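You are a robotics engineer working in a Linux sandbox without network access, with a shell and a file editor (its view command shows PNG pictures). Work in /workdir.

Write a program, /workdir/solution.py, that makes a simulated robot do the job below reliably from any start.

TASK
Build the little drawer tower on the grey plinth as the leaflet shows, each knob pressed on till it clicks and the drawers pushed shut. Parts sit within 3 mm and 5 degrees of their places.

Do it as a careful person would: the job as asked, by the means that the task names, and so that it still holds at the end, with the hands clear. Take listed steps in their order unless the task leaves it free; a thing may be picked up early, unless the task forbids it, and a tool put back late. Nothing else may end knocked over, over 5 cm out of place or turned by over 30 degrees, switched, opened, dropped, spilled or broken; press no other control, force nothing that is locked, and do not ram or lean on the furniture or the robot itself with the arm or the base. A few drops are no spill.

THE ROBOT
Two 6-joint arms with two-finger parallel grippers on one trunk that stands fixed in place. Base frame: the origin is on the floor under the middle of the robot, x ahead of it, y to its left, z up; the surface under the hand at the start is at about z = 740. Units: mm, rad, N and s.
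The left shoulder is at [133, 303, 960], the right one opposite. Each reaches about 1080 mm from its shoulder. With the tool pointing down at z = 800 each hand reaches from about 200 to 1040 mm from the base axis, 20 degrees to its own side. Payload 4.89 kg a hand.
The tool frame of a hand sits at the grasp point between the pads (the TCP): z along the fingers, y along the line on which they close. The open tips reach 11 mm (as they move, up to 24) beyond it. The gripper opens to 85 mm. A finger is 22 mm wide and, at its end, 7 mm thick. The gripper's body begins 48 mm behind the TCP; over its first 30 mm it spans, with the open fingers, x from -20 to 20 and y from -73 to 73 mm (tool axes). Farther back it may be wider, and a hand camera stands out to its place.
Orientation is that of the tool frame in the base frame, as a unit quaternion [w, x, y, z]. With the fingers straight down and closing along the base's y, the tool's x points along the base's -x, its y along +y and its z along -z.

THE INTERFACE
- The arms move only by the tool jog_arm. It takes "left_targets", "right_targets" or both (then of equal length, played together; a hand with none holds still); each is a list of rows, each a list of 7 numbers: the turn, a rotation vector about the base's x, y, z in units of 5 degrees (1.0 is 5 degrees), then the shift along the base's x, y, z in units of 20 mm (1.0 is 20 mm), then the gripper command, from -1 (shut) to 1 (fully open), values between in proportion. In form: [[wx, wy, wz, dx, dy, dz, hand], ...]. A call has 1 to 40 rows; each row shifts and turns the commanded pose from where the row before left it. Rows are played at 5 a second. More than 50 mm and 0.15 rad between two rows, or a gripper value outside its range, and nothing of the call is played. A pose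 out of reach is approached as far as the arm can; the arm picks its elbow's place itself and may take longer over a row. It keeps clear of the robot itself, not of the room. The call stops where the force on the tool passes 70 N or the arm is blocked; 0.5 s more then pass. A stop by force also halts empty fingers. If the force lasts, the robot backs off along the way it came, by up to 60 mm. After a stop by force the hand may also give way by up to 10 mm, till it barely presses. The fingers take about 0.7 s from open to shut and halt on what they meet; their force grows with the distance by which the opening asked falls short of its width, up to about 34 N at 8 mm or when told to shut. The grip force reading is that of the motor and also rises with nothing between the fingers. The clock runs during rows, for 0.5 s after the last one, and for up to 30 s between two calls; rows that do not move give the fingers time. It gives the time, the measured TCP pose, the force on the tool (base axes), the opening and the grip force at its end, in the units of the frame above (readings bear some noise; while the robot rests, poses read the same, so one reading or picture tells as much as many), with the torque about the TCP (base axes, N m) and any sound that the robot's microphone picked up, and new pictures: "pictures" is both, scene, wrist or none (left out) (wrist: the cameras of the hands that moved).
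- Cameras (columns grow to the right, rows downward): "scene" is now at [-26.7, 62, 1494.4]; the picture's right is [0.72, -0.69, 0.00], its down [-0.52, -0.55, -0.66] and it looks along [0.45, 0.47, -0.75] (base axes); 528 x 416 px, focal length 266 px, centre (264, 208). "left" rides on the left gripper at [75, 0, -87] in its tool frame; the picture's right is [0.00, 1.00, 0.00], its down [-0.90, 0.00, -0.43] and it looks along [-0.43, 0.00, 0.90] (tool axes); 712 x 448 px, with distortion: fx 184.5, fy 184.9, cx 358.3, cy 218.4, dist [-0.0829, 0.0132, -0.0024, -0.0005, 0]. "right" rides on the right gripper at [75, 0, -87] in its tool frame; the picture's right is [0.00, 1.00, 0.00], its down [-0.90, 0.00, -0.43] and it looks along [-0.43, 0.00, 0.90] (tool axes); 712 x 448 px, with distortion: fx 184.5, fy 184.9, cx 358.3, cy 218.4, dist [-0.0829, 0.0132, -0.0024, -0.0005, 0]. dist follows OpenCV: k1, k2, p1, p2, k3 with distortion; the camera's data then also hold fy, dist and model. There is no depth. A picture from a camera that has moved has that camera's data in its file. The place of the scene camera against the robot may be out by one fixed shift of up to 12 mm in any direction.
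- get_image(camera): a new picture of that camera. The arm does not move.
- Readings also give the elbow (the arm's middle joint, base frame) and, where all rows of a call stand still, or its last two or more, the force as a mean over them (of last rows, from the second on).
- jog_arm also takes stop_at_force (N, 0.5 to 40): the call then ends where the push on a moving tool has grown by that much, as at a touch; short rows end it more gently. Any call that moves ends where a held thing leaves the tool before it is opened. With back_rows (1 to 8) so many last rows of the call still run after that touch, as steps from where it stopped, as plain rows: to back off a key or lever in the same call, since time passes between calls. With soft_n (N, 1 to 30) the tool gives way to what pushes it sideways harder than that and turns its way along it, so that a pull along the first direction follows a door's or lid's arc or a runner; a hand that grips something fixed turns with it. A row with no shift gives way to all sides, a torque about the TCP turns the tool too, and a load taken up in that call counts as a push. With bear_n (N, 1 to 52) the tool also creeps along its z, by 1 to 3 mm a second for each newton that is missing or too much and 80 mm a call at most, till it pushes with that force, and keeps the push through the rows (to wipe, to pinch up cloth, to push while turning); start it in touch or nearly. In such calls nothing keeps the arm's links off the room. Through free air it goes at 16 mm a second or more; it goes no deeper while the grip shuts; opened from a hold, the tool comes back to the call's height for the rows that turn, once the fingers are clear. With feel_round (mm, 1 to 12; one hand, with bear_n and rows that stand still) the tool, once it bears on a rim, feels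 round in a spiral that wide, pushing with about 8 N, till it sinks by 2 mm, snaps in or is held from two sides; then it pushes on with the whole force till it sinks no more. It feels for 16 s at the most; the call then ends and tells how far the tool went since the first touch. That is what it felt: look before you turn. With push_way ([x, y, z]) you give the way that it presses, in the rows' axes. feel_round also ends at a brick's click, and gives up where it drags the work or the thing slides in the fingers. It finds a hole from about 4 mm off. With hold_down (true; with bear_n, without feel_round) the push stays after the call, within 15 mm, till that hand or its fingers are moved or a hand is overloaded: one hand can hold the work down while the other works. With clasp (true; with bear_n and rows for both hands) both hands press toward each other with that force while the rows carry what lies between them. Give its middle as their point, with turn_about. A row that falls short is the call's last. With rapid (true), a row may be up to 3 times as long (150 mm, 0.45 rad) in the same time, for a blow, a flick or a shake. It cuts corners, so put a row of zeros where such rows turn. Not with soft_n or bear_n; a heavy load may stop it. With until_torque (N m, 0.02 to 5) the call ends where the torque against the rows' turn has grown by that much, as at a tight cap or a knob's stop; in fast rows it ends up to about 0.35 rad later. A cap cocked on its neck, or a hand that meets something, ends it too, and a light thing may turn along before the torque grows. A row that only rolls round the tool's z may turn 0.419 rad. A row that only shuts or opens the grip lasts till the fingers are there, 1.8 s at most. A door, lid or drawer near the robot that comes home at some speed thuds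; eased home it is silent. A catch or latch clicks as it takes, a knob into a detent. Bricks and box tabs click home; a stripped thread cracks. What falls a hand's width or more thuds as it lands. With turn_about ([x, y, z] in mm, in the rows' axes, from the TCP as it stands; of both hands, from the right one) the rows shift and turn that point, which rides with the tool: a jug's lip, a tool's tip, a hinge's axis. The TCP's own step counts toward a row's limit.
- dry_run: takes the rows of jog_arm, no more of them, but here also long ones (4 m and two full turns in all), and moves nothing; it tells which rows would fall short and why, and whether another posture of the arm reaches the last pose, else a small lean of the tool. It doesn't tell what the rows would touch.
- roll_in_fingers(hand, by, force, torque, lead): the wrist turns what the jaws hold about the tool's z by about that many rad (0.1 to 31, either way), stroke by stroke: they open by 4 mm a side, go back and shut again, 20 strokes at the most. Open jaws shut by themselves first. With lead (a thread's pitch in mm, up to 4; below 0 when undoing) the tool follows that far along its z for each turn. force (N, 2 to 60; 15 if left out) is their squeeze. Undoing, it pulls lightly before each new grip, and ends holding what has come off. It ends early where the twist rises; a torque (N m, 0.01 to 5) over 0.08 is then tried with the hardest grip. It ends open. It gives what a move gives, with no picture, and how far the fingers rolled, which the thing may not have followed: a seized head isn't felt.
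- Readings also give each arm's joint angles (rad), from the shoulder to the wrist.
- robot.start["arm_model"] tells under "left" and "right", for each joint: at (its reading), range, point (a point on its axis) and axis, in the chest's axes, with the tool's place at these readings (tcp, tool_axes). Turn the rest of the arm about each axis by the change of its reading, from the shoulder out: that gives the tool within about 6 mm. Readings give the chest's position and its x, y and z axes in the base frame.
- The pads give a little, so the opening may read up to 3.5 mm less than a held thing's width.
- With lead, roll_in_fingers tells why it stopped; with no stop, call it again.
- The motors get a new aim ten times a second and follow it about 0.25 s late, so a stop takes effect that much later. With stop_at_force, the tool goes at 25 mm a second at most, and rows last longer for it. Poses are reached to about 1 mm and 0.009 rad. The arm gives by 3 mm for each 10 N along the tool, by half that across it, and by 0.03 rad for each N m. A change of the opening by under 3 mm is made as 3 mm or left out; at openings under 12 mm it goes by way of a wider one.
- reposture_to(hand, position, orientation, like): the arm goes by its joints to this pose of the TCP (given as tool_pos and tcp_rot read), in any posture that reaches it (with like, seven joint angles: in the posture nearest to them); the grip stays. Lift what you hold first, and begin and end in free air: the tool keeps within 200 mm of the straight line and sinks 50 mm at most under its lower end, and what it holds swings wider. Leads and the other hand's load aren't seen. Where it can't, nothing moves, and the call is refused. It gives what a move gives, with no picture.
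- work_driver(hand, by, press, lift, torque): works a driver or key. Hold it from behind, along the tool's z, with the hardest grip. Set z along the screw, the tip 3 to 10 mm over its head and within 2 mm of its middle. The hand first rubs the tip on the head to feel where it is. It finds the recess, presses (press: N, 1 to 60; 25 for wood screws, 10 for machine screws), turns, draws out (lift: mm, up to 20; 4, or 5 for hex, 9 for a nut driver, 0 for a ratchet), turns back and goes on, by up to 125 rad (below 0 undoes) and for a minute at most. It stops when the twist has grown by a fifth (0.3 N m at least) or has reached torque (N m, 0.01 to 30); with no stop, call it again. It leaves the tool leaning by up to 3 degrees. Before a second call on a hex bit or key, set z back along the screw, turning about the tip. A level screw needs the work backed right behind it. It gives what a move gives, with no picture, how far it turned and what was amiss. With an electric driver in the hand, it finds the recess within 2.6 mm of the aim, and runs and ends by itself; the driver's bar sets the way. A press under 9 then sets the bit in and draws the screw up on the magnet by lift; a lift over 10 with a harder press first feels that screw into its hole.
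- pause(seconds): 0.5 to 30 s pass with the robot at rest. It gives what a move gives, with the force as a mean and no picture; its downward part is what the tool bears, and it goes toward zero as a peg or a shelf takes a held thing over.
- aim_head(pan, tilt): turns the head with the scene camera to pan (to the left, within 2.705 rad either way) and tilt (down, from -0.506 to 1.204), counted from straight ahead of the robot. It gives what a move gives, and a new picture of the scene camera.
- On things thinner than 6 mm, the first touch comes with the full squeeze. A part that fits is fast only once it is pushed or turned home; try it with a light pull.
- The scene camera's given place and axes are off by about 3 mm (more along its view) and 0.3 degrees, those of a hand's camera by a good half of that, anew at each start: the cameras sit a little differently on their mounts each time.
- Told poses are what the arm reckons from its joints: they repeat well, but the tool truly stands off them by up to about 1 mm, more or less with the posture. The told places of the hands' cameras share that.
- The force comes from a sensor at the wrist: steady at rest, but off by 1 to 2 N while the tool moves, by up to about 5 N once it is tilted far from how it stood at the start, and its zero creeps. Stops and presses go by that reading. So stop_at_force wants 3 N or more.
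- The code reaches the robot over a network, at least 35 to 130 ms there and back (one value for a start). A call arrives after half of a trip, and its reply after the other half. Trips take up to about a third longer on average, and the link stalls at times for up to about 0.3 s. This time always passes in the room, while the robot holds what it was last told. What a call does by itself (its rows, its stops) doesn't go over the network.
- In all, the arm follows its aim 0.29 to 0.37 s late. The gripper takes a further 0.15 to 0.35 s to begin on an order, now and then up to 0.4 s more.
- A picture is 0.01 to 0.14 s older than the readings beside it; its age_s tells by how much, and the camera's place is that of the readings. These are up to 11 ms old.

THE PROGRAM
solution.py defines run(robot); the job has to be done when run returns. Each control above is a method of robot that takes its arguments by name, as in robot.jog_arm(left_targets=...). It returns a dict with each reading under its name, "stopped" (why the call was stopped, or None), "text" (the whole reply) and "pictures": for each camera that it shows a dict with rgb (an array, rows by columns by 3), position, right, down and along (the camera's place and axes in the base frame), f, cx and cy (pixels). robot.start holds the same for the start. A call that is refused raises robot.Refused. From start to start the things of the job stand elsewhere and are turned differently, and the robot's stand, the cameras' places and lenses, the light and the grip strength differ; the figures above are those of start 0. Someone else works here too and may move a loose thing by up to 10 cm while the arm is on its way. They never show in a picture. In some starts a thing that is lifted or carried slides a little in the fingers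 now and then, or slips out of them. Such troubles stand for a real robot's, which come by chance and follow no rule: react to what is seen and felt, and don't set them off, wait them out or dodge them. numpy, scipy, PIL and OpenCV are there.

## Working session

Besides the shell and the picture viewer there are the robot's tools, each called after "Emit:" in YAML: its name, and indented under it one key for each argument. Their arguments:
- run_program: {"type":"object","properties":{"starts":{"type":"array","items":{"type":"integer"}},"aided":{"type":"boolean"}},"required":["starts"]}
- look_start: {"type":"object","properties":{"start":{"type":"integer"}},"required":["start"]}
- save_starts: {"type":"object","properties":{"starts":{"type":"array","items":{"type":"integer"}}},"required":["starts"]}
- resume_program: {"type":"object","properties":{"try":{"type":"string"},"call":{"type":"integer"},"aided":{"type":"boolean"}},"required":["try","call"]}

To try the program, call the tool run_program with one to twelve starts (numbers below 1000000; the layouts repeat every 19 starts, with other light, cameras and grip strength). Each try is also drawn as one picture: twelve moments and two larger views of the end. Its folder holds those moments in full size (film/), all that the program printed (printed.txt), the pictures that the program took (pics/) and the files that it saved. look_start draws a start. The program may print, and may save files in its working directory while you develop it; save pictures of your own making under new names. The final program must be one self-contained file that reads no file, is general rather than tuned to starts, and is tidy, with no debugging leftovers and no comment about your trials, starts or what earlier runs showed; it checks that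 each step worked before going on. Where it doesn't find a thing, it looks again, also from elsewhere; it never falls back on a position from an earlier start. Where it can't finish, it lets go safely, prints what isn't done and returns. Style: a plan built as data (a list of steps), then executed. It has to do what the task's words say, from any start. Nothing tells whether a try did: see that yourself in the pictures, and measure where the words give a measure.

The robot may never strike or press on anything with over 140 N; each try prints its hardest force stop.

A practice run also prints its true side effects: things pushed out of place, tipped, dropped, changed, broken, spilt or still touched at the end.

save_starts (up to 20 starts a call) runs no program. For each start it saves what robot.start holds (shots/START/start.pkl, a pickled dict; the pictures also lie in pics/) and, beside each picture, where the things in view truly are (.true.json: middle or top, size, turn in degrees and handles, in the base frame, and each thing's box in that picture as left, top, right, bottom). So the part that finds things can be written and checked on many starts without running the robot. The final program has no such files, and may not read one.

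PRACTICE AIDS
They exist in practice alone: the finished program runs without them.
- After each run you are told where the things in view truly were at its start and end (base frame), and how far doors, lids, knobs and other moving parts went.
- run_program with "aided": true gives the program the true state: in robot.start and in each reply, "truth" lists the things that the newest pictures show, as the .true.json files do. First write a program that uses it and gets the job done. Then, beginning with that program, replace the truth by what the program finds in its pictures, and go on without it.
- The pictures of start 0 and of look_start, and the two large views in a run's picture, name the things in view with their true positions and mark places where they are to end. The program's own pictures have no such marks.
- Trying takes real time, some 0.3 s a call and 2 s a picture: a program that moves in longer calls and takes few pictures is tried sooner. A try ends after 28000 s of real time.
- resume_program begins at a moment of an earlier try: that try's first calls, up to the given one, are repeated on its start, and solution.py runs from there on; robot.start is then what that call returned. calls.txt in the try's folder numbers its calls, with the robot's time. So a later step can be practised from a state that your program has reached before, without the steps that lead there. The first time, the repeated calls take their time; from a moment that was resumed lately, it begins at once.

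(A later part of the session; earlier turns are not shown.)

```bash
cd /workdir; ls; ls runs | tail -20; wc -l src/*.py
```

```text
data
dev
lay.py
pics
runs
shots
solution.py
src
start0
026_start41
026_start44
026_start49
026_start53
026_start54
026_start65
027_start57
027_start61
027_start66
027_start67
027_start69
027_start70
027_start74
027_start75
028_start41
028_start42
028_start45
028_start47
028_start50
028_start54
    99 src/a_geo.py
   173 src/b_shapes.py
    72 src/c_robot.py
   278 src/d_vision.py
   182 src/e_finding.py
   164 src/f_room.py
   422 src/g_plan.py
   168 src/h_arm.py
   518 src/i_build.py
  2076 total
```

```bash
cd /workdir; for s in 50 42 41 47; do echo "=== $s"; grep -n -E "DROP|SETBACK" runs/028_start$s/log.txt | cut -c1-200 | head -30; done
```

```text
=== 50
103:DROP teal drawer (719.6 -29.6 926.8|-41.1 101.7 -101.7) tower (-33.4 -191.6 186.9|-66.1 74.4 -74.3) # 116
104:SETBACK 119 the teal drawer slipped out of the fingers
141:SETBACK 162 the teal drawer did not go into its place
172:SETBACK 197 the pink drawer did not go into its place
179:SETBACK 205 the pink drawer did not go into its place
186:SETBACK 213 the pink drawer did not go into its place
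197:SETBACK 223 the pink drawer does not lie right in the fingers
203:SETBACK 231 the pink drawer is not where it was
233:SETBACK 266 the pink drawer is not shut
239:SETBACK 271 the pink drawer is not shut
245:SETBACK 276 the pink drawer is not shut
251:SETBACK 281 the pink drawer is not shut
257:SETBACK 286 the pink drawer is not shut
263:SETBACK 291 the pink drawer is not shut
269:SETBACK 296 the pink drawer is not shut
274:SETBACK 301 the pink drawer is not shut
280:SETBACK 306 the pink drawer is not shut
286:SETBACK 311 the pink drawer is not shut
292:SETBACK 316 the pink drawer is not shut
298:SETBACK 321 the pink drawer is not shut
304:SETBACK 326 the pink drawer is not shut
310:SETBACK 331 the pink drawer is not shut
339:SETBACK 358 there is no way to bring the knob 1 to the tower
347:SETBACK 370 there is no way to bring the knob 1 to the tower
354:SETBACK 382 there is no way to bring the knob 1 to the tower
361:SETBACK 394 there is no way to bring the knob 1 to the tower
368:SETBACK 406 there is no way to bring the knob 1 to the tower
375:SETBACK 419 there is no way to bring the knob 1 to the tower
382:SETBACK 431 there is no way to bring the knob 1 to the tower
389:SETBACK 443 there is no way to bring the knob 1 to the tower
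=== 42
158:DROP purple drawer (407.3 713.8 974.5|-2.1 27.9 -149.4) tower (-63.6 -213.2 234.6|-20.0 4.9 -7.8) # 168
160:SETBACK 171 the purple drawer slipped out of the fingers
184:SETBACK 208 the purple drawer did not go into its place
192:SETBACK 216 the purple drawer did not go into its place
219:DROP knob 1 (555.0 268.4 887.9|19.4 -38.2 -145.7) tower (79.8 233.2 149.0|31.7 5.0 -6.4) # 243
221:SETBACK 246 the knob 1 slipped out of the fingers
227:SETBACK 252 there is no way to bring the knob 1 to the tower
234:SETBACK 258 there is no way to bring the knob 1 to the tower
274:DROP knob 2 (555.7 607.5 818.7|-107.4 57.2 121.2) tower (-120.0 -41.2 78.9|66.2 64.1 -37.2) # 315
275:SETBACK 318 the knob 2 slipped out of the fingers
280:SETBACK 324 there is no way to bring the knob 2 to the tower
285:SETBACK 330 there is no way to bring the knob 2 to the tower
290:SETBACK 336 there is no way to bring the knob 2 to the tower
295:SETBACK 342 there is no way to bring the knob 2 to the tower
300:SETBACK 348 there is no way to bring the knob 2 to the tower
305:SETBACK 354 there is no way to bring the knob 2 to the tower
310:SETBACK 360 there is no way to bring the knob 2 to the tower
335:SETBACK 390 the knob 2 did not go into its place
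354:SETBACK 410 the knob 2 did not go into its place
381:SETBACK 444 the knob 2 did not go into its place
401:SETBACK 471 the knob 2 did not go into its place
427:SETBACK 506 the knob 2 did not go into its place
445:SETBACK 527 the knob 2 did not go into its place
456:SETBACK 550 the fingers did not get hold of the knob 3
486:SETBACK 587 the pink drawer is not shut
=== 41
123:SETBACK 139 the teal drawer did not go into its place
150:DROP pink drawer (629.5 -11.8 918.7|-29.4 78.4 -75.8) tower (-139.3 -184.8 179.5|-54.0 56.5 -37.5) # 167
152:SETBACK 170 the pink drawer slipped out of the fingers
201:SETBACK 246 the purple drawer is not to be seen
206:SETBACK 272 the purple drawer is not to be seen
211:SETBACK 297 the purple drawer is not to be seen
216:SETBACK 323 the purple drawer is not to be seen
221:SETBACK 349 the purple drawer is not to be seen
226:SETBACK 378 the purple drawer is not to be seen
231:SETBACK 403 the purple drawer is not to be seen
236:SETBACK 430 the purple drawer is not to be seen
245:SETBACK 456 the purple drawer is not to be seen
250:SETBACK 482 the purple drawer is not to be seen
259:SETBACK 509 the purple drawer is not to be seen
264:SETBACK 536 the purple drawer is not to be seen
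269:SETBACK 562 the purple drawer is not to be seen
274:SETBACK 589 the purple drawer is not to be seen
285:DROP knob 1 (883.9 -107.8 879.3|115.8 27.3 -113.9) tower (108.1 -67.5 139.7|83.3 62.3 -83.6) # 601
287:SETBACK 604 the knob 1 slipped out of the fingers
326:DROP knob 2 (682.1 2.4 811.6|58.5 26.8 -143.5) tower (-113.6 -139.7 71.8|36.7 40.5 -101.9) # 679
327:SETBACK 682 the knob 2 slipped out of the fingers
=== 47
90:DROP top (565.9 387.7 923.1|0.2 -0.4 162.2) tower (-54.6 110.3 183.3|-0.2 -0.2 -0.1) # 94
91:SETBACK 97 the top slipped out of the fingers
101:SETBACK 103 there is no way to bring the top to the tower
109:SETBACK 109 there is no way to bring the top to the tower
117:SETBACK 115 there is no way to bring the top to the tower
125:SETBACK 121 there is no way to bring the top to the tower
133:SETBACK 127 there is no way to bring the top to the tower
141:SETBACK 133 there is no way to bring the top to the tower
149:SETBACK 139 there is no way to bring the top to the tower
157:SETBACK 145 there is no way to bring the top to the tower
165:SETBACK 151 there is no way to bring the top to the tower
173:SETBACK 157 there is no way to bring the top to the tower
181:SETBACK 163 there is no way to bring the top to the tower
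189:SETBACK 169 there is no way to bring the top to the tower
197:SETBACK 175 there is no way to bring the top to the tower
```

```bash
cd /workdir; cat src/i_build.py
```

```text
# ---------------------------------------------------------------- getting about and looking

SURVEY = [('left', (450, 600), 10), ('left', (720, 330), 15), ('left', (620, 120), 15),
          ('right', (560, -250), 10), ('right', (680, 20), 15)]   # side, place of the hand, its tilt outward
OVERHEAD = 1100.0                                     # a height for the hand that is above all things
AHEAD = np.array([720.0, 320.0, DESK_HEIGHT])         # the middle of what the arms can reach


class Scout:
    """Moves the arms clear of all things, and keeps the world up to date with what their cameras show."""

    def __init__(self, robot):
        self.doubts = {}                              # what has to be looked at again, with its last known pose
        self.world = World()
        self.arms = {side: Arm(robot, side, self.world, self.doubts) for side in SIDES}
        self.unseen = []                              # room that is not known to be free
        self.busy = SIDES[0]                          # the side whose arm worked last
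        self.tries = 0                                # how often the present step has gone wrong

    def carrier(self):
        return next((arm for arm in self.arms.values() if arm.part), None)

    def obstacles(self, arm):
        return Obstacles(self.world.solids() + self.arms[OTHER[arm.side]].solids() + self.unseen)

    def travel(self, arm, goal, opening=None):
        load = carry(inverse(arm.grip), skin(shape_of(arm.part))) if arm.part else None
        if opening is not None and opening < arm.opening - 1:
            arm.shut_to(opening)
        end = joints_for(arm.side, goal)
        widest = max(arm.width, opening or 0)
        path = np.isfinite(end).all() and route(arm.side, arm.joints, end, widest, self.obstacles(arm), load)
        if not path:
            raise Setback(f'there is no free way for the {arm.side} hand')
        if opening is not None and opening > arm.opening + 1:
            arm.opening = opening
        arm.follow(path)

    def park(self, side):
        arm, goal = self.arms[side], posture(side, self.world.parked[side])[0]
        if apart(arm.target, goal)[0] > 5:
            self.travel(arm, goal)

    def use(self, side):
        self.park(OTHER[side])
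        self.busy = side
        return self.arms[side]

    def whim(self, count):
        """Random costs that grow with the tries, so that what went wrong is not done in just the same way again."""
        return CHANCE.random(count) * min(self.tries, 4) / 4

    def glance(self, point, distance, earlier):
        """A picture of the point from above, or from as near to that as can be, unlike the earlier ones."""
        tilts, azimuths, rolls = grid((0, 17, 34), range(0, 360, 45), range(0, 360, 45)).T
        rays = heading(azimuths) * heading(tilts)[:, 1:2] - Z * heading(tilts)[:, :1]
        eyes = point - distance * rays
        tools = aim(rays, heading(rolls), eyes) @ turn(Y, 8) @ shift(-LENS)
        sameness = sum(3 * np.exp(-np.sum((eyes - view.eye) ** 2, 1) / (0.55 * distance) ** 2) for view in earlier)
        offers = []
        for arm in [self.carrier()] if self.carrier() else self.arms.values():
            side, obstacles = arm.side, self.world.obstacles(arm.side, more=self.unseen)
            costs = strain(side, tools[:, None], arm.width, obstacles) + sameness + tilts / 60 + self.whim(len(tools))
            costs += np.linalg.norm(np.nan_to_num(joints_for(side, tools) - arm.joints) * LEVERS, axis=1) / 900
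            if arm.part:
                load = carry(tools @ inverse(arm.grip), skin(shape_of(arm.part)))
                costs[obstacles.gaps(load).min(1) < SAFE] = np.inf
            offers.append((costs.min(), arm, tools[costs.argmin()]))
        cost, arm, tool = min(offers, key=first)
        if cost == np.inf:
            inward = (AHEAD - point) * (1, 1, 0)
            return self.glance(point + 80 * unit(inward), distance, earlier) if np.linalg.norm(inward) > 80 else []
        self.travel(self.use(arm.side), tool)
        return [arm.look()]

    def find(self, names, views, centre, radius, distance, looks, hints=()):
        """Finds loose things around a centre, looking from other places while some are missing. Returns the views.

        Things for which there are hints have gone astray, and may lie in any way.
        """
        world, near, middle = self.world, [], np.append(centre[:2], DESK_HEIGHT + 30)
        for attempt in range(4):
            for aside in heading(CHANCE.uniform(0, 360) + 120 * np.arange(3 if attempt else looks)):
                near += self.glance(middle + aside * radius * attempt / 4, distance, near)
            mess = min(1 + attempt, 2) if hints else attempt // 3
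            found = recognise(names, views + near, centre, radius * (1 + attempt / 3), world.things(names), mess, hints,
                              0.025 * attempt)
            if len(found) == len(names):
                break
        world.loose.update(found)
        for name in found:
            self.doubts.pop(name, None)
        return views + near

    def survey(self):
        """Looks over the whole desk from high up, then closer at the parts."""
        world, views = self.world, []
        world.forget()
        self.unseen = [block((420, 2000), (-1500, 1800), (0, OVERHEAD - 70))]
        for arm in self.arms.values():
            arm.straight(shift((OVERHEAD - arm.target[2, 3]) * Z) @ arm.target)
            world.parked[arm.side] = joints_for(arm.side, aim(-Z, -X, (450, 480, OVERHEAD) * MIRROR[arm.side]))
        for side, place, tilt in SURVEY:
            place = np.append(place + 40 * self.whim(2), OVERHEAD)
            self.travel(self.use(side), aim(-Z, MOUNT * MIRROR[side] - place, place) @ turn(Y, -tilt))
            views.append(self.arms[side].look())

        def seek(names, centre, *search):
            views[:] = self.find(names, views, centre, *search)
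            missing = [name for name in names if name not in world.loose and name not in KNOBS]
            if missing:
                raise Setback('these were not found: ' + ', '.join(missing))

        seek(DRAWERS, AHEAD - 150 * Y, 480, 450, 0)
        seek(['drawer tray'], world.middle(DRAWERS), 160, 450, 0)
        seek(['frame tray'], AHEAD + 200 * Y, 480, 450, 0)
        seek(['plinth'], world.middle(TRAYS), 200, 450, 0)
        seek(['leaflet'], world.middle(['plinth']), 520, 450, 0)
        world.loose.update({name: on_desk(world.loose[name]) for name in TRAYS})
        world.fence()
        self.unseen = [block((230, 2000), (-1500, 1800), (0, DESK_HEIGHT + 135))]
        seek(DRAWERS, world.middle(['drawer tray']), 270, 290, 3)
        seek(KNOBS, world.middle(['drawer tray']), 190, 260, 0)
        seek(['plinth'], world.middle(['plinth']), 60, 240, 1)
        seek(FRAMES + ['top'], world.middle(['frame tray']), 220, 270, 3)
        self.unseen = []
        self.doubts.clear()
        self.doubts.update({name: world.loose['drawer tray'] for name in KNOBS if name not in world.loose})
        world.tower = on_desk(world.loose.pop('plinth'))
        world.built['plinth'] = np.eye(4)

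    def look_over(self, place):
        """Sees what has moved around a place, and looks for the parts there that are astray."""
        world, doubts, views = self.world, self.doubts, []

        def near(T):
            return np.linalg.norm(T[:2, 3] - place[:2, 3]) < 220

        for _ in range(3):
            views += self.glance(np.append(place[:2, 3], DESK_HEIGHT + 30), 300, views)
        if not views:
            raise Setback('there is no place to look from')
        if near(world.tower):
            world.tower = on_desk(find_tower(world.stack(), world.tower, views, world.things([*world.built, *doubts])))
        for name in PARTS:
            if name in world.loose and name not in doubts and near(world.loose[name]):
                score, T = inspect(kind_of(name), world.loose[name], views, world.things([name, *doubts]))
                log('   still there?', name, round(score, 2), show(inverse(world.loose[name]) @ T))  #DBG
                (world.loose if score > kind_of(name).doubtful else doubts)[name] = T
        for name in [name for name in doubts if name not in PARTS and near(doubts[name])]:
            del doubts[name]
        astray = [name for name in doubts if near(doubts[name])]
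        if astray:
            hints = [(name, T) for name in astray for T in (doubts[name], *world.perches(name, doubts[name], views))]
            self.find(astray, views, place[:3, 3], 170 + 10 * self.tries, 300, 0, hints)
        for name in astray: log('  refound', name, *((show(world.loose[name]), true_error(name, world.loose[name])) if name not in doubts else ['NO']))  #DBG

    def sharpen(self, name, view):
        """Measures a loose part in a near view."""
        world, shape = self.world, shape_of(name)
        others = neighbours(shape, world.loose[name], world.things([name]))
        found = fit(shape, world.loose[name], [view], (3, 3, 1.5), (1.5, 1.5, 2.5), others)
        level = world.settled(name, found.pose)
        if level is not found.pose:
            found = fit(shape, level, [view], (1, 1, 0.4), (0.2, 0.2, 1), others)
        log('   sharpen', name, f'{found.support:.2f}', round(found.seen), 'change', show(inverse(world.loose[name]) @ found.pose), true_error(name, found.pose))  #DBG
        if found.support < (0.38 if shape is DRAWER else 0.46) - 0.015 * self.tries * (shape is not KNOB):
            raise Setback(f'the {name} is not where it was')
        world.loose[name] = found.pose

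    def sight_tower(self, view, without=(), mm=2.5):
        """Fits the tower by all its parts but those named; further off only if it does not show where it was."""
        world, shape = self.world, self.world.stack(without)
        others = neighbours(shape, world.tower, world.things(set(world.built) - set(without)))
        guess = on_desk(world.tower)
        found, wide = (fit(shape, guess, [view], (off, off, 0.8), (0.15, 0.15, min(0.6 * off, 4)), others)
                       for off in (mm, 9))
        log('   tower', f'{found.support:.2f} {wide.support:.2f}', round(found.seen), 'change', show(inverse(world.tower) @ found.pose), show(inverse(world.tower) @ wide.pose) if wide.support > found.support + 0.04 else '', true_error('plinth', found.pose))  #DBG
        return wide if found.support < min(0.55, wide.support - 0.04 - 2 / (found.seen + 1)) else found

    def measure_tower(self, view, without=(), mm=2.5):
        found = self.sight_tower(view, without, mm)
        if found.seen < 5:
            return
        if found.support < 0.4 - 0.01 * self.tries or apart(found.pose, self.world.tower)[0] > 12:
            self.doubts['tower'] = self.world.tower
            raise Setback('the tower is not where it was')
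        self.world.tower = found.pose

    def measure_part(self, name, view, mm, degrees):
        """Measures a part of the tower. Returns the fit, with the pose in the tower's axes."""
        world = self.world
        found = fit(shape_of(name), world.tower @ world.built[name], [view], mm, degrees, world.things([name]),
                    world.tower[:3, :3])
        log('   check', name, f'{found.support:.2f}', round(found.seen), show(inverse(world.tower @ world.built[name]) @ found.pose))  #DBG
        return found._replace(pose=inverse(world.tower) @ found.pose)

    def in_place(self, name, view):
        """Whether a view shows a part in the tower where it should be."""
        world, sort = self.world, kind_of(name)
        self.measure_tower(view, [name] * (len(world.built) > 2))
        sought, allowed = PLAY[sort.shape]
        found = self.measure_part(name, view, *sought)
        colour = coverage(sort.shape, world.tower @ found.pose, [view], sort.likeness, world.things([name]))
        log('   colour', round(colour, 2))  #DBG
        return (found.support * min(colour / 0.6, 1) > 0.4
                and np.all(np.less(apart(found.pose, world.built[name]), allowed)))

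    def vantage(self, arm, home, step):
        """A picture from that pose around the home pose from which the place of the step shows best."""
        world, obstacles = self.world, self.obstacles(arm)
        if step.action == 'stack':
            points = carry(world.tower @ seat(FRAME, step.level), grid((-56, -25, 25, 56), (-52, 0, 52), (4,)))
        else:
            points = carry(world.tower @ seat(DRAWER, step.level), grid((-52, -26, 0, 26, 52), (-5,), (-2, 20, 42)))
        choices = grid(range(-110, 111, 55), range(-110, 111, 55), (0, 45, 90), (0, 20, -20))
        offsets, yaws = choices[:, :3] @ world.tower[:3, :3].T, choices[:, 3]
        goals = shift(home[:3, 3] + offsets) @ turn(Z, yaws) @ pose(home[:3, :3])
        costs = strain(arm.side, goals[:, None], arm.width, obstacles) / 10 + self.whim(len(goals)) / 2
        costs += np.linalg.norm(offsets, axis=1) / 700 + np.abs(yaws) / 250
        if arm.part:
            costs[obstacles.gaps(carry(goals @ inverse(arm.grip), skin(shape_of(arm.part)))).min(1) < 10] = np.inf
        things = world.things()
        for k in np.flatnonzero(np.isfinite(costs)):
            view = arm.view(goals[k])
            nearness = np.minimum(150 / np.linalg.norm(points - view.eye, axis=1), 1.1)
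            costs[k] -= np.mean(view.in_sight(points, things) * nearness)
        if costs.min() == np.inf:
            raise Setback('there is no place to look from')
        log('   vantage', round(costs.min(), 2), choices[costs.argmin()], '#', call_no())  #DBG
        self.travel(arm, goals[costs.argmin()])
        return arm.look()


# ---------------------------------------------------------------- doing the job

TRIES = 14
NUDGES = 1.3 * np.array([(0, 0), (0, 1), (0, -1), (0, 0), (1, 0), (-1, 0), (0, 0), (0, 2), (0, -2)])    # aims, in turn


class Builder(Scout):
    """Carries the steps out."""

    def __init__(self, robot):
        super().__init__(robot)
        self.plan = []
        self.actions = {'stack': self.stack, 'slide in': self.slide_in, 'push shut': self.push_shut,
                        'press on': self.press_on}
        self.found = self.site = np.eye(4)            # where the plinth lay, and the pose chosen for the tower
        self.holder = None                            # the arm that holds the tower down
        self.misses = 0                               # how often the present part has failed to go in
        self.trouble = None                           # the last setback

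    def persist(self, action, *arguments):
        """Does something, and again after each setback. Returns whether it came to an end."""
        self.misses = 0
        for self.tries in range(TRIES):
            try:
                action(*arguments)
                return True
            except Setback as setback:
                log('SETBACK', call_no(), setback)  #DBG
                self.trouble = setback
        return False

    def carry_out(self, step):
        """Does a step if those that it builds on are done, or says why it is not done; then empties the hands."""
        log('STEP', *step, '#', call_no())  #DBG
        if step.needs not in self.world.built or self.carrier():
            print(f'Not done: {step.action} the {step.part}, as an earlier step failed.')
        elif not self.persist(self.attempt, step):
            print(f'Not done: {step.action} the {step.part}, as {self.trouble}.')
        self.persist(self.let_go)

    def attempt(self, step):
        world, name = self.world, step.part
        self.stop_holding()
        if name in self.doubts and name in world.built:
            world.loose[name] = world.tower @ world.built.pop(name)
        for doubt in (name, 'tower', 'hand'):
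            if doubt in self.doubts:
                self.look_over(self.doubts[doubt])
        if name in self.doubts:
            raise Setback(f'the {name} is not to be seen')
        if len(world.built) == 1 and (apart(self.found, world.tower)[0] > 10 or not world.free_lane(self.site, 0.0)):
            self.found, self.site = world.tower, choose_site(world, self.plan)
            log('site', show(inverse(world.tower) @ self.site), DBG)  #DBG
        if not (name in world.loose and world.adopt(step)):
            self.actions[step.action](step)

    # ---- taking and leaving parts

    def take(self, name, way):
        arm, world = self.use(way.side), self.world
        log('  take', name, way.side, round(way.cost, 2), 'grip', show(way.grip), '#', call_no())  #DBG
        self.travel(arm, way.origin @ way.grip @ BACK[0], way.grips.opening)
        before = self.doubts[name] = world.loose[name]
        self.sharpen(name, arm.look())
        goal = world.loose[name] @ inverse(before) @ way.origin @ way.grip
        arm.straight(goal @ BACK[0], goal @ BACK[1])
        if arm.feel(goal, 4.0, 5.0) < 3:
            arm.grasp(name, way, goal)
        if not arm.part:
            arm.straight(arm.target @ BACK[0])
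            raise Setback(f'the fingers did not get hold of the {name}')
        del world.loose[name], self.doubts[name]
        arm.straight(LIFT @ arm.target)
        arm.look()
        return arm

    def set_down(self, arm, goal):
        name = arm.part
        self.travel(arm, shift(40 * Z) @ goal @ arm.grip)
        arm.look()
        arm.straight(shift(30 * Z) @ goal @ arm.grip)
        arm.feel(shift(-5 * Z) @ goal @ arm.grip, 3.5, 3.0)
        self.world.loose[name] = self.world.settled(name, arm.held)
        arm.release()

    def let_go(self):
        """Takes the hand off the tower, and sets down what is held: in a free place, or else where it was taken."""
        self.stop_holding()
        arm = self.carrier()
        if arm:
            way = self.tries % 2 == 0 and self.world.stopover(arm.part, self.world.tower[:3, 3], choice=arm.hold())
            self.set_down(self.use(arm.side), way.goal if way else arm.taken.origin)

    def withdraw(self):
        for side in (self.busy, OTHER[self.busy]):
            self.park(side)

    def fetch(self, step):
        """Has a hand hold the step's part so that it can be built in. Returns the arm and the place in the tower."""
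        world, name = self.world, step.part
        for _ in range(4):
            arm, (goals, stroke) = self.carrier(), world.homing(step, self.site)
            choice = arm and self.use(arm.side).hold()
            ways = world.ways(name, goals, stroke, choice)
            ways = world.with_hold(ways) if step.action == 'press on' else ways
            if ways and (not arm or arm.sure):
                way = ways[(self.tries - self.misses) // 3 % len(ways)]
                return arm or self.take(name, way), inverse(world.tower) @ way.goal
            onward = [(side, world.placings(name, side, GRIPS[shape_of(name)], goals, stroke)[0]) for side in SIDES]
            way = world.stopover(name, world.tower[:3, 3], onward, choice)
            log('  stopover', way and (way.side, round(way.cost, 1), show(way.goal)))  #DBG
            if way is None:
                break
            self.set_down(arm or self.take(name, way), way.goal)
        self.doubts.update({name: world.loose[name]} if name in world.loose else {}, tower=world.tower)
        raise Setback(f'there is no way to bring the {name} to the tower')

    # ---- working at the tower

    @contextlib.contextmanager
    def closing_in(self, arm):
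        """Begins with a look at the part in the hand. After a setback the hand backs off to where it began."""
        start, view = arm.target, arm.look()
        if not arm.sure:
            raise Setback(f'the {arm.part} does not lie right in the fingers')
        try:
            yield view
        except Setback:
            arm.straight(start if arm.part else arm.target @ BACK[0], step=10.0)
            raise

    def miss(self, arm, patience=4):
        """The setback of a part that has failed to go in. Now and then it has the tower looked over, or a new grip."""
        self.misses += 1
        arm.sure &= self.misses % patience > 0
        if self.misses % 3 == 0:
            self.doubts['tower'] = self.world.tower
        return Setback(f'the {arm.part} did not go into its place')

    def finish(self, arm, step, offset=np.eye(4)):
        """Lets go of a part in the tower and makes sure that it stays there."""
        world, name = self.world, step.part
        world.build(name, step.level)
        world.built[name] = offset @ world.built[name]
        self.doubts[name] = world.tower @ world.built[name]
        arm.release()
        view = arm.look()
        self.stop_holding()
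        if not (self.in_place(name, view) or self.in_place(name, self.vantage(arm, arm.target, step))):
            raise Setback(f'the {name} is not in its place')
        del self.doubts[name]

    def hold_down(self, holder, cost, tool):
        if cost == np.inf:
            raise Setback('there is no way to hold the tower down')
        spot = self.world.tower @ seat(TOP, 3)
        self.travel(holder, spot @ shift(30 * Z) @ tool, 0.0)
        self.holder = holder
        if holder.feel(spot @ shift(-5 * Z) @ tool, 5.0) > 12:
            raise Setback('the hand stopped short of the top')
        holder.rest(5, bear_n=35, hold_down=True, push_way=[0, 0, -1])
        log('   hold', show(inverse(spot @ tool) @ holder.pose), holder.force)  #DBG

    def stop_holding(self):
        holder, self.holder = self.holder, None
        if holder:
            above = shift(45 * Z) @ holder.target
            holder.play(between(holder.target, above, 8.0)[1:])       # some of this only takes the push off
            holder.straight(above)

    # ---- the steps

    def stack(self, step):
        """Sets a frame or the top on the pegs below it. With the first frame, the plinth is slid to the site."""
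        world = self.world
        arm, place = self.fetch(step)
        self.measure_tower(self.vantage(arm, shift(35 * Z) @ world.tower @ place @ arm.grip, step))
        goal = world.tower @ place @ shift([*NUDGES[self.misses % len(NUDGES)], 0])
        self.travel(arm, shift(26 * Z) @ goal @ arm.grip)
        with self.closing_in(arm):
            for height in (15, 10):
                arm.straight(shift(height * Z) @ goal @ arm.grip)
            log('   hover', show(inverse(goal) @ arm.held))  #DBG
            arm.feel(shift(-4 * Z) @ goal @ arm.grip, 5.0, 2.0)
            log('   seated', show(inverse(goal) @ arm.held), arm.force)  #DBG
            if abs(arm.held[2, 3] - goal[2, 3]) > 2.8:
                raise self.miss(arm)
            if step.level == 0:
                world.tower = world.tower @ place @ inverse(seat(FRAME, 0))
                site = aim(Z, self.site[:3, 0], (*self.site[:2, 3], world.tower[2, 3]))
                if sum(apart(world.tower, site)) > 6:
                    self.doubts['tower'] = site
                    arm.go(between(world.tower, site, 6, 2)[1:] @ inverse(world.tower) @ arm.target)
                    world.tower = self.doubts.pop('tower')
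        self.finish(arm, step)

    def slide_in(self, step):
        """Slides a drawer into its bay as far as the fingers allow. The tower gives way easily, so it is watched."""
        world = self.world
        arm, place = self.fetch(step)
        self.measure_tower(self.vantage(arm, world.tower @ place @ STROKES[DRAWER][0] @ arm.grip, step))
        across, up = NUDGES[self.misses % len(NUDGES)]
        start = world.tower @ place @ shift((across, 0, up)) @ STROKES[DRAWER][0]
        self.travel(arm, start @ arm.grip)
        with self.closing_in(arm):
            for way in (5, 10):
                arm.straight(start @ shift(way * Y) @ arm.grip)
            log('   ready', show(inverse(start) @ arm.held))  #DBG
            if (arm.feel(shift(16 * start[:3, 1]) @ arm.target, 3.0, 2.0) > 5
                    or (inverse(world.tower) @ self.sight_tower(arm.look()).pose)[1, 3] > 5):
                raise self.miss(arm)
            to_go = (inverse(arm.held) @ world.tower @ place)[1, 3] - PROUD
            left = arm.feel(shift(to_go * start[:3, 1]) @ arm.target, 5.0)
            log('   in', round(left, 1), show(inverse(world.tower @ place) @ arm.held), arm.force)  #DBG
            if left > 12:
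                raise self.miss(arm)
            self.measure_tower(arm.look())
        self.finish(arm, step, shift(-(PROUD + left) * Y))

    def push_shut(self, step):
        """Pushes a drawer with the fingertips on both sides of its stud, unless it is known to be shut, and looks."""
        world, name = self.world, step.part
        offers = [(*world.push(side, step), side) for side in SIDES]
        cost, tool, side = min(offers, key=lambda offer: offer[0] + (offer[2] != self.busy))
        if cost == np.inf:
            raise Setback(f'there is no way to push the {name}')
        arm, face = self.use(side), world.tower @ seat(KNOB, step.level)
        if world.built[name][1, 3] < SHUT:
            self.travel(arm, face @ shift(world.standing_out(name) * Z) @ tool, STRADDLE)
            left = arm.feel(face @ shift(-1.0 * Z) @ tool, 5.0)
            log('   pushed', round(left, 1), arm.force)  #DBG
            world.built[name][1, 3] = SHUT - max(left - 2, 0)
            arm.straight(face @ shift((45 + left) * Z) @ tool)
        view = self.vantage(arm, face @ shift(45 * Z) @ tool, step)
        self.measure_tower(view, [name])
        found = self.measure_part(name, view, (0.7, 4, 0.05), 0.3)
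        if found.support < 0.42 - 0.015 * self.tries or SHUT - found.pose[1, 3] > 2.8 + 0.2 * self.tries:
            world.built[name][1, 3] = min(found.pose[1, 3], SHUT - 1)
            raise Setback(f'the {name} is not shut')
        world.build(name, step.level)

    def press_on(self, step):
        """Presses a knob onto a drawer's stud till it clicks, while the other hand holds the tower down."""
        world, drawer = self.world, step.needs
        arm, place = self.fetch(step)
        self.measure_tower(self.vantage(arm, world.tower @ place @ shift(40 * Z) @ arm.grip, step))
        self.travel(arm, world.tower @ place @ shift(40 * Z) @ arm.grip)
        self.hold_down(self.arms[OTHER[arm.side]], *world.hold(arm.side, world.tower @ place @ arm.grip))
        arm.straight(world.tower @ place @ shift(28 * Z) @ arm.grip)
        with self.closing_in(arm) as view:
            self.measure_tower(view, (), 1.0)
            found = self.measure_part(drawer, view, (0.7, 0.5, 0.5), 0.3)
            goal = world.tower @ found.pose @ inverse(world.built[drawer]) @ place
            for distance in (16, 11):
                arm.straight(goal @ shift(distance * Z) @ arm.grip)
            log('   ready', show(inverse(goal) @ arm.held))  #DBG
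            arm.clicked = False
            arm.feel(goal @ shift(-9 * Z) @ arm.grip, 18.0, 1.5)
            log('   pressed', show(inverse(goal) @ arm.held), arm.force, arm.clicked)  #DBG
            if not arm.clicked:
                arm.rest(5, bear_n=22, feel_round=4, push_way=(-goal[:3, 2]).tolist())
                log('   felt round', show(inverse(goal) @ arm.held), arm.force, arm.clicked)  #DBG
            if not arm.clicked:
                pressed = arm.target
                arm.straight(shift(20 * goal[:3, 2]) @ pressed, step=5.0)
                if SHUT - self.measure_part(drawer, arm.look(), (0.7, 12, 0.5), 0.3).pose[1, 3] < 8:
                    raise self.miss(arm, 2)
                arm.feel(shift(-14 * goal[:3, 2]) @ pressed, 28.0, 1.5)     # the drawer came along: the knob is half on
        self.finish(arm, step)


def run(robot):
    builder = Builder(robot)
    if not builder.persist(builder.survey):
        print(f'Not done: nothing is built, as {builder.trouble}.')
        return
    for name, T in builder.world.loose.items(): log('  ', name, true_error(name, T))  #DBG
    builder.plan = make_plan(builder.world)
    for step in builder.plan:
        builder.carry_out(step)
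    if not builder.persist(builder.withdraw):
        print(f'The hands are clear but not drawn back, as {builder.trouble}.')
```

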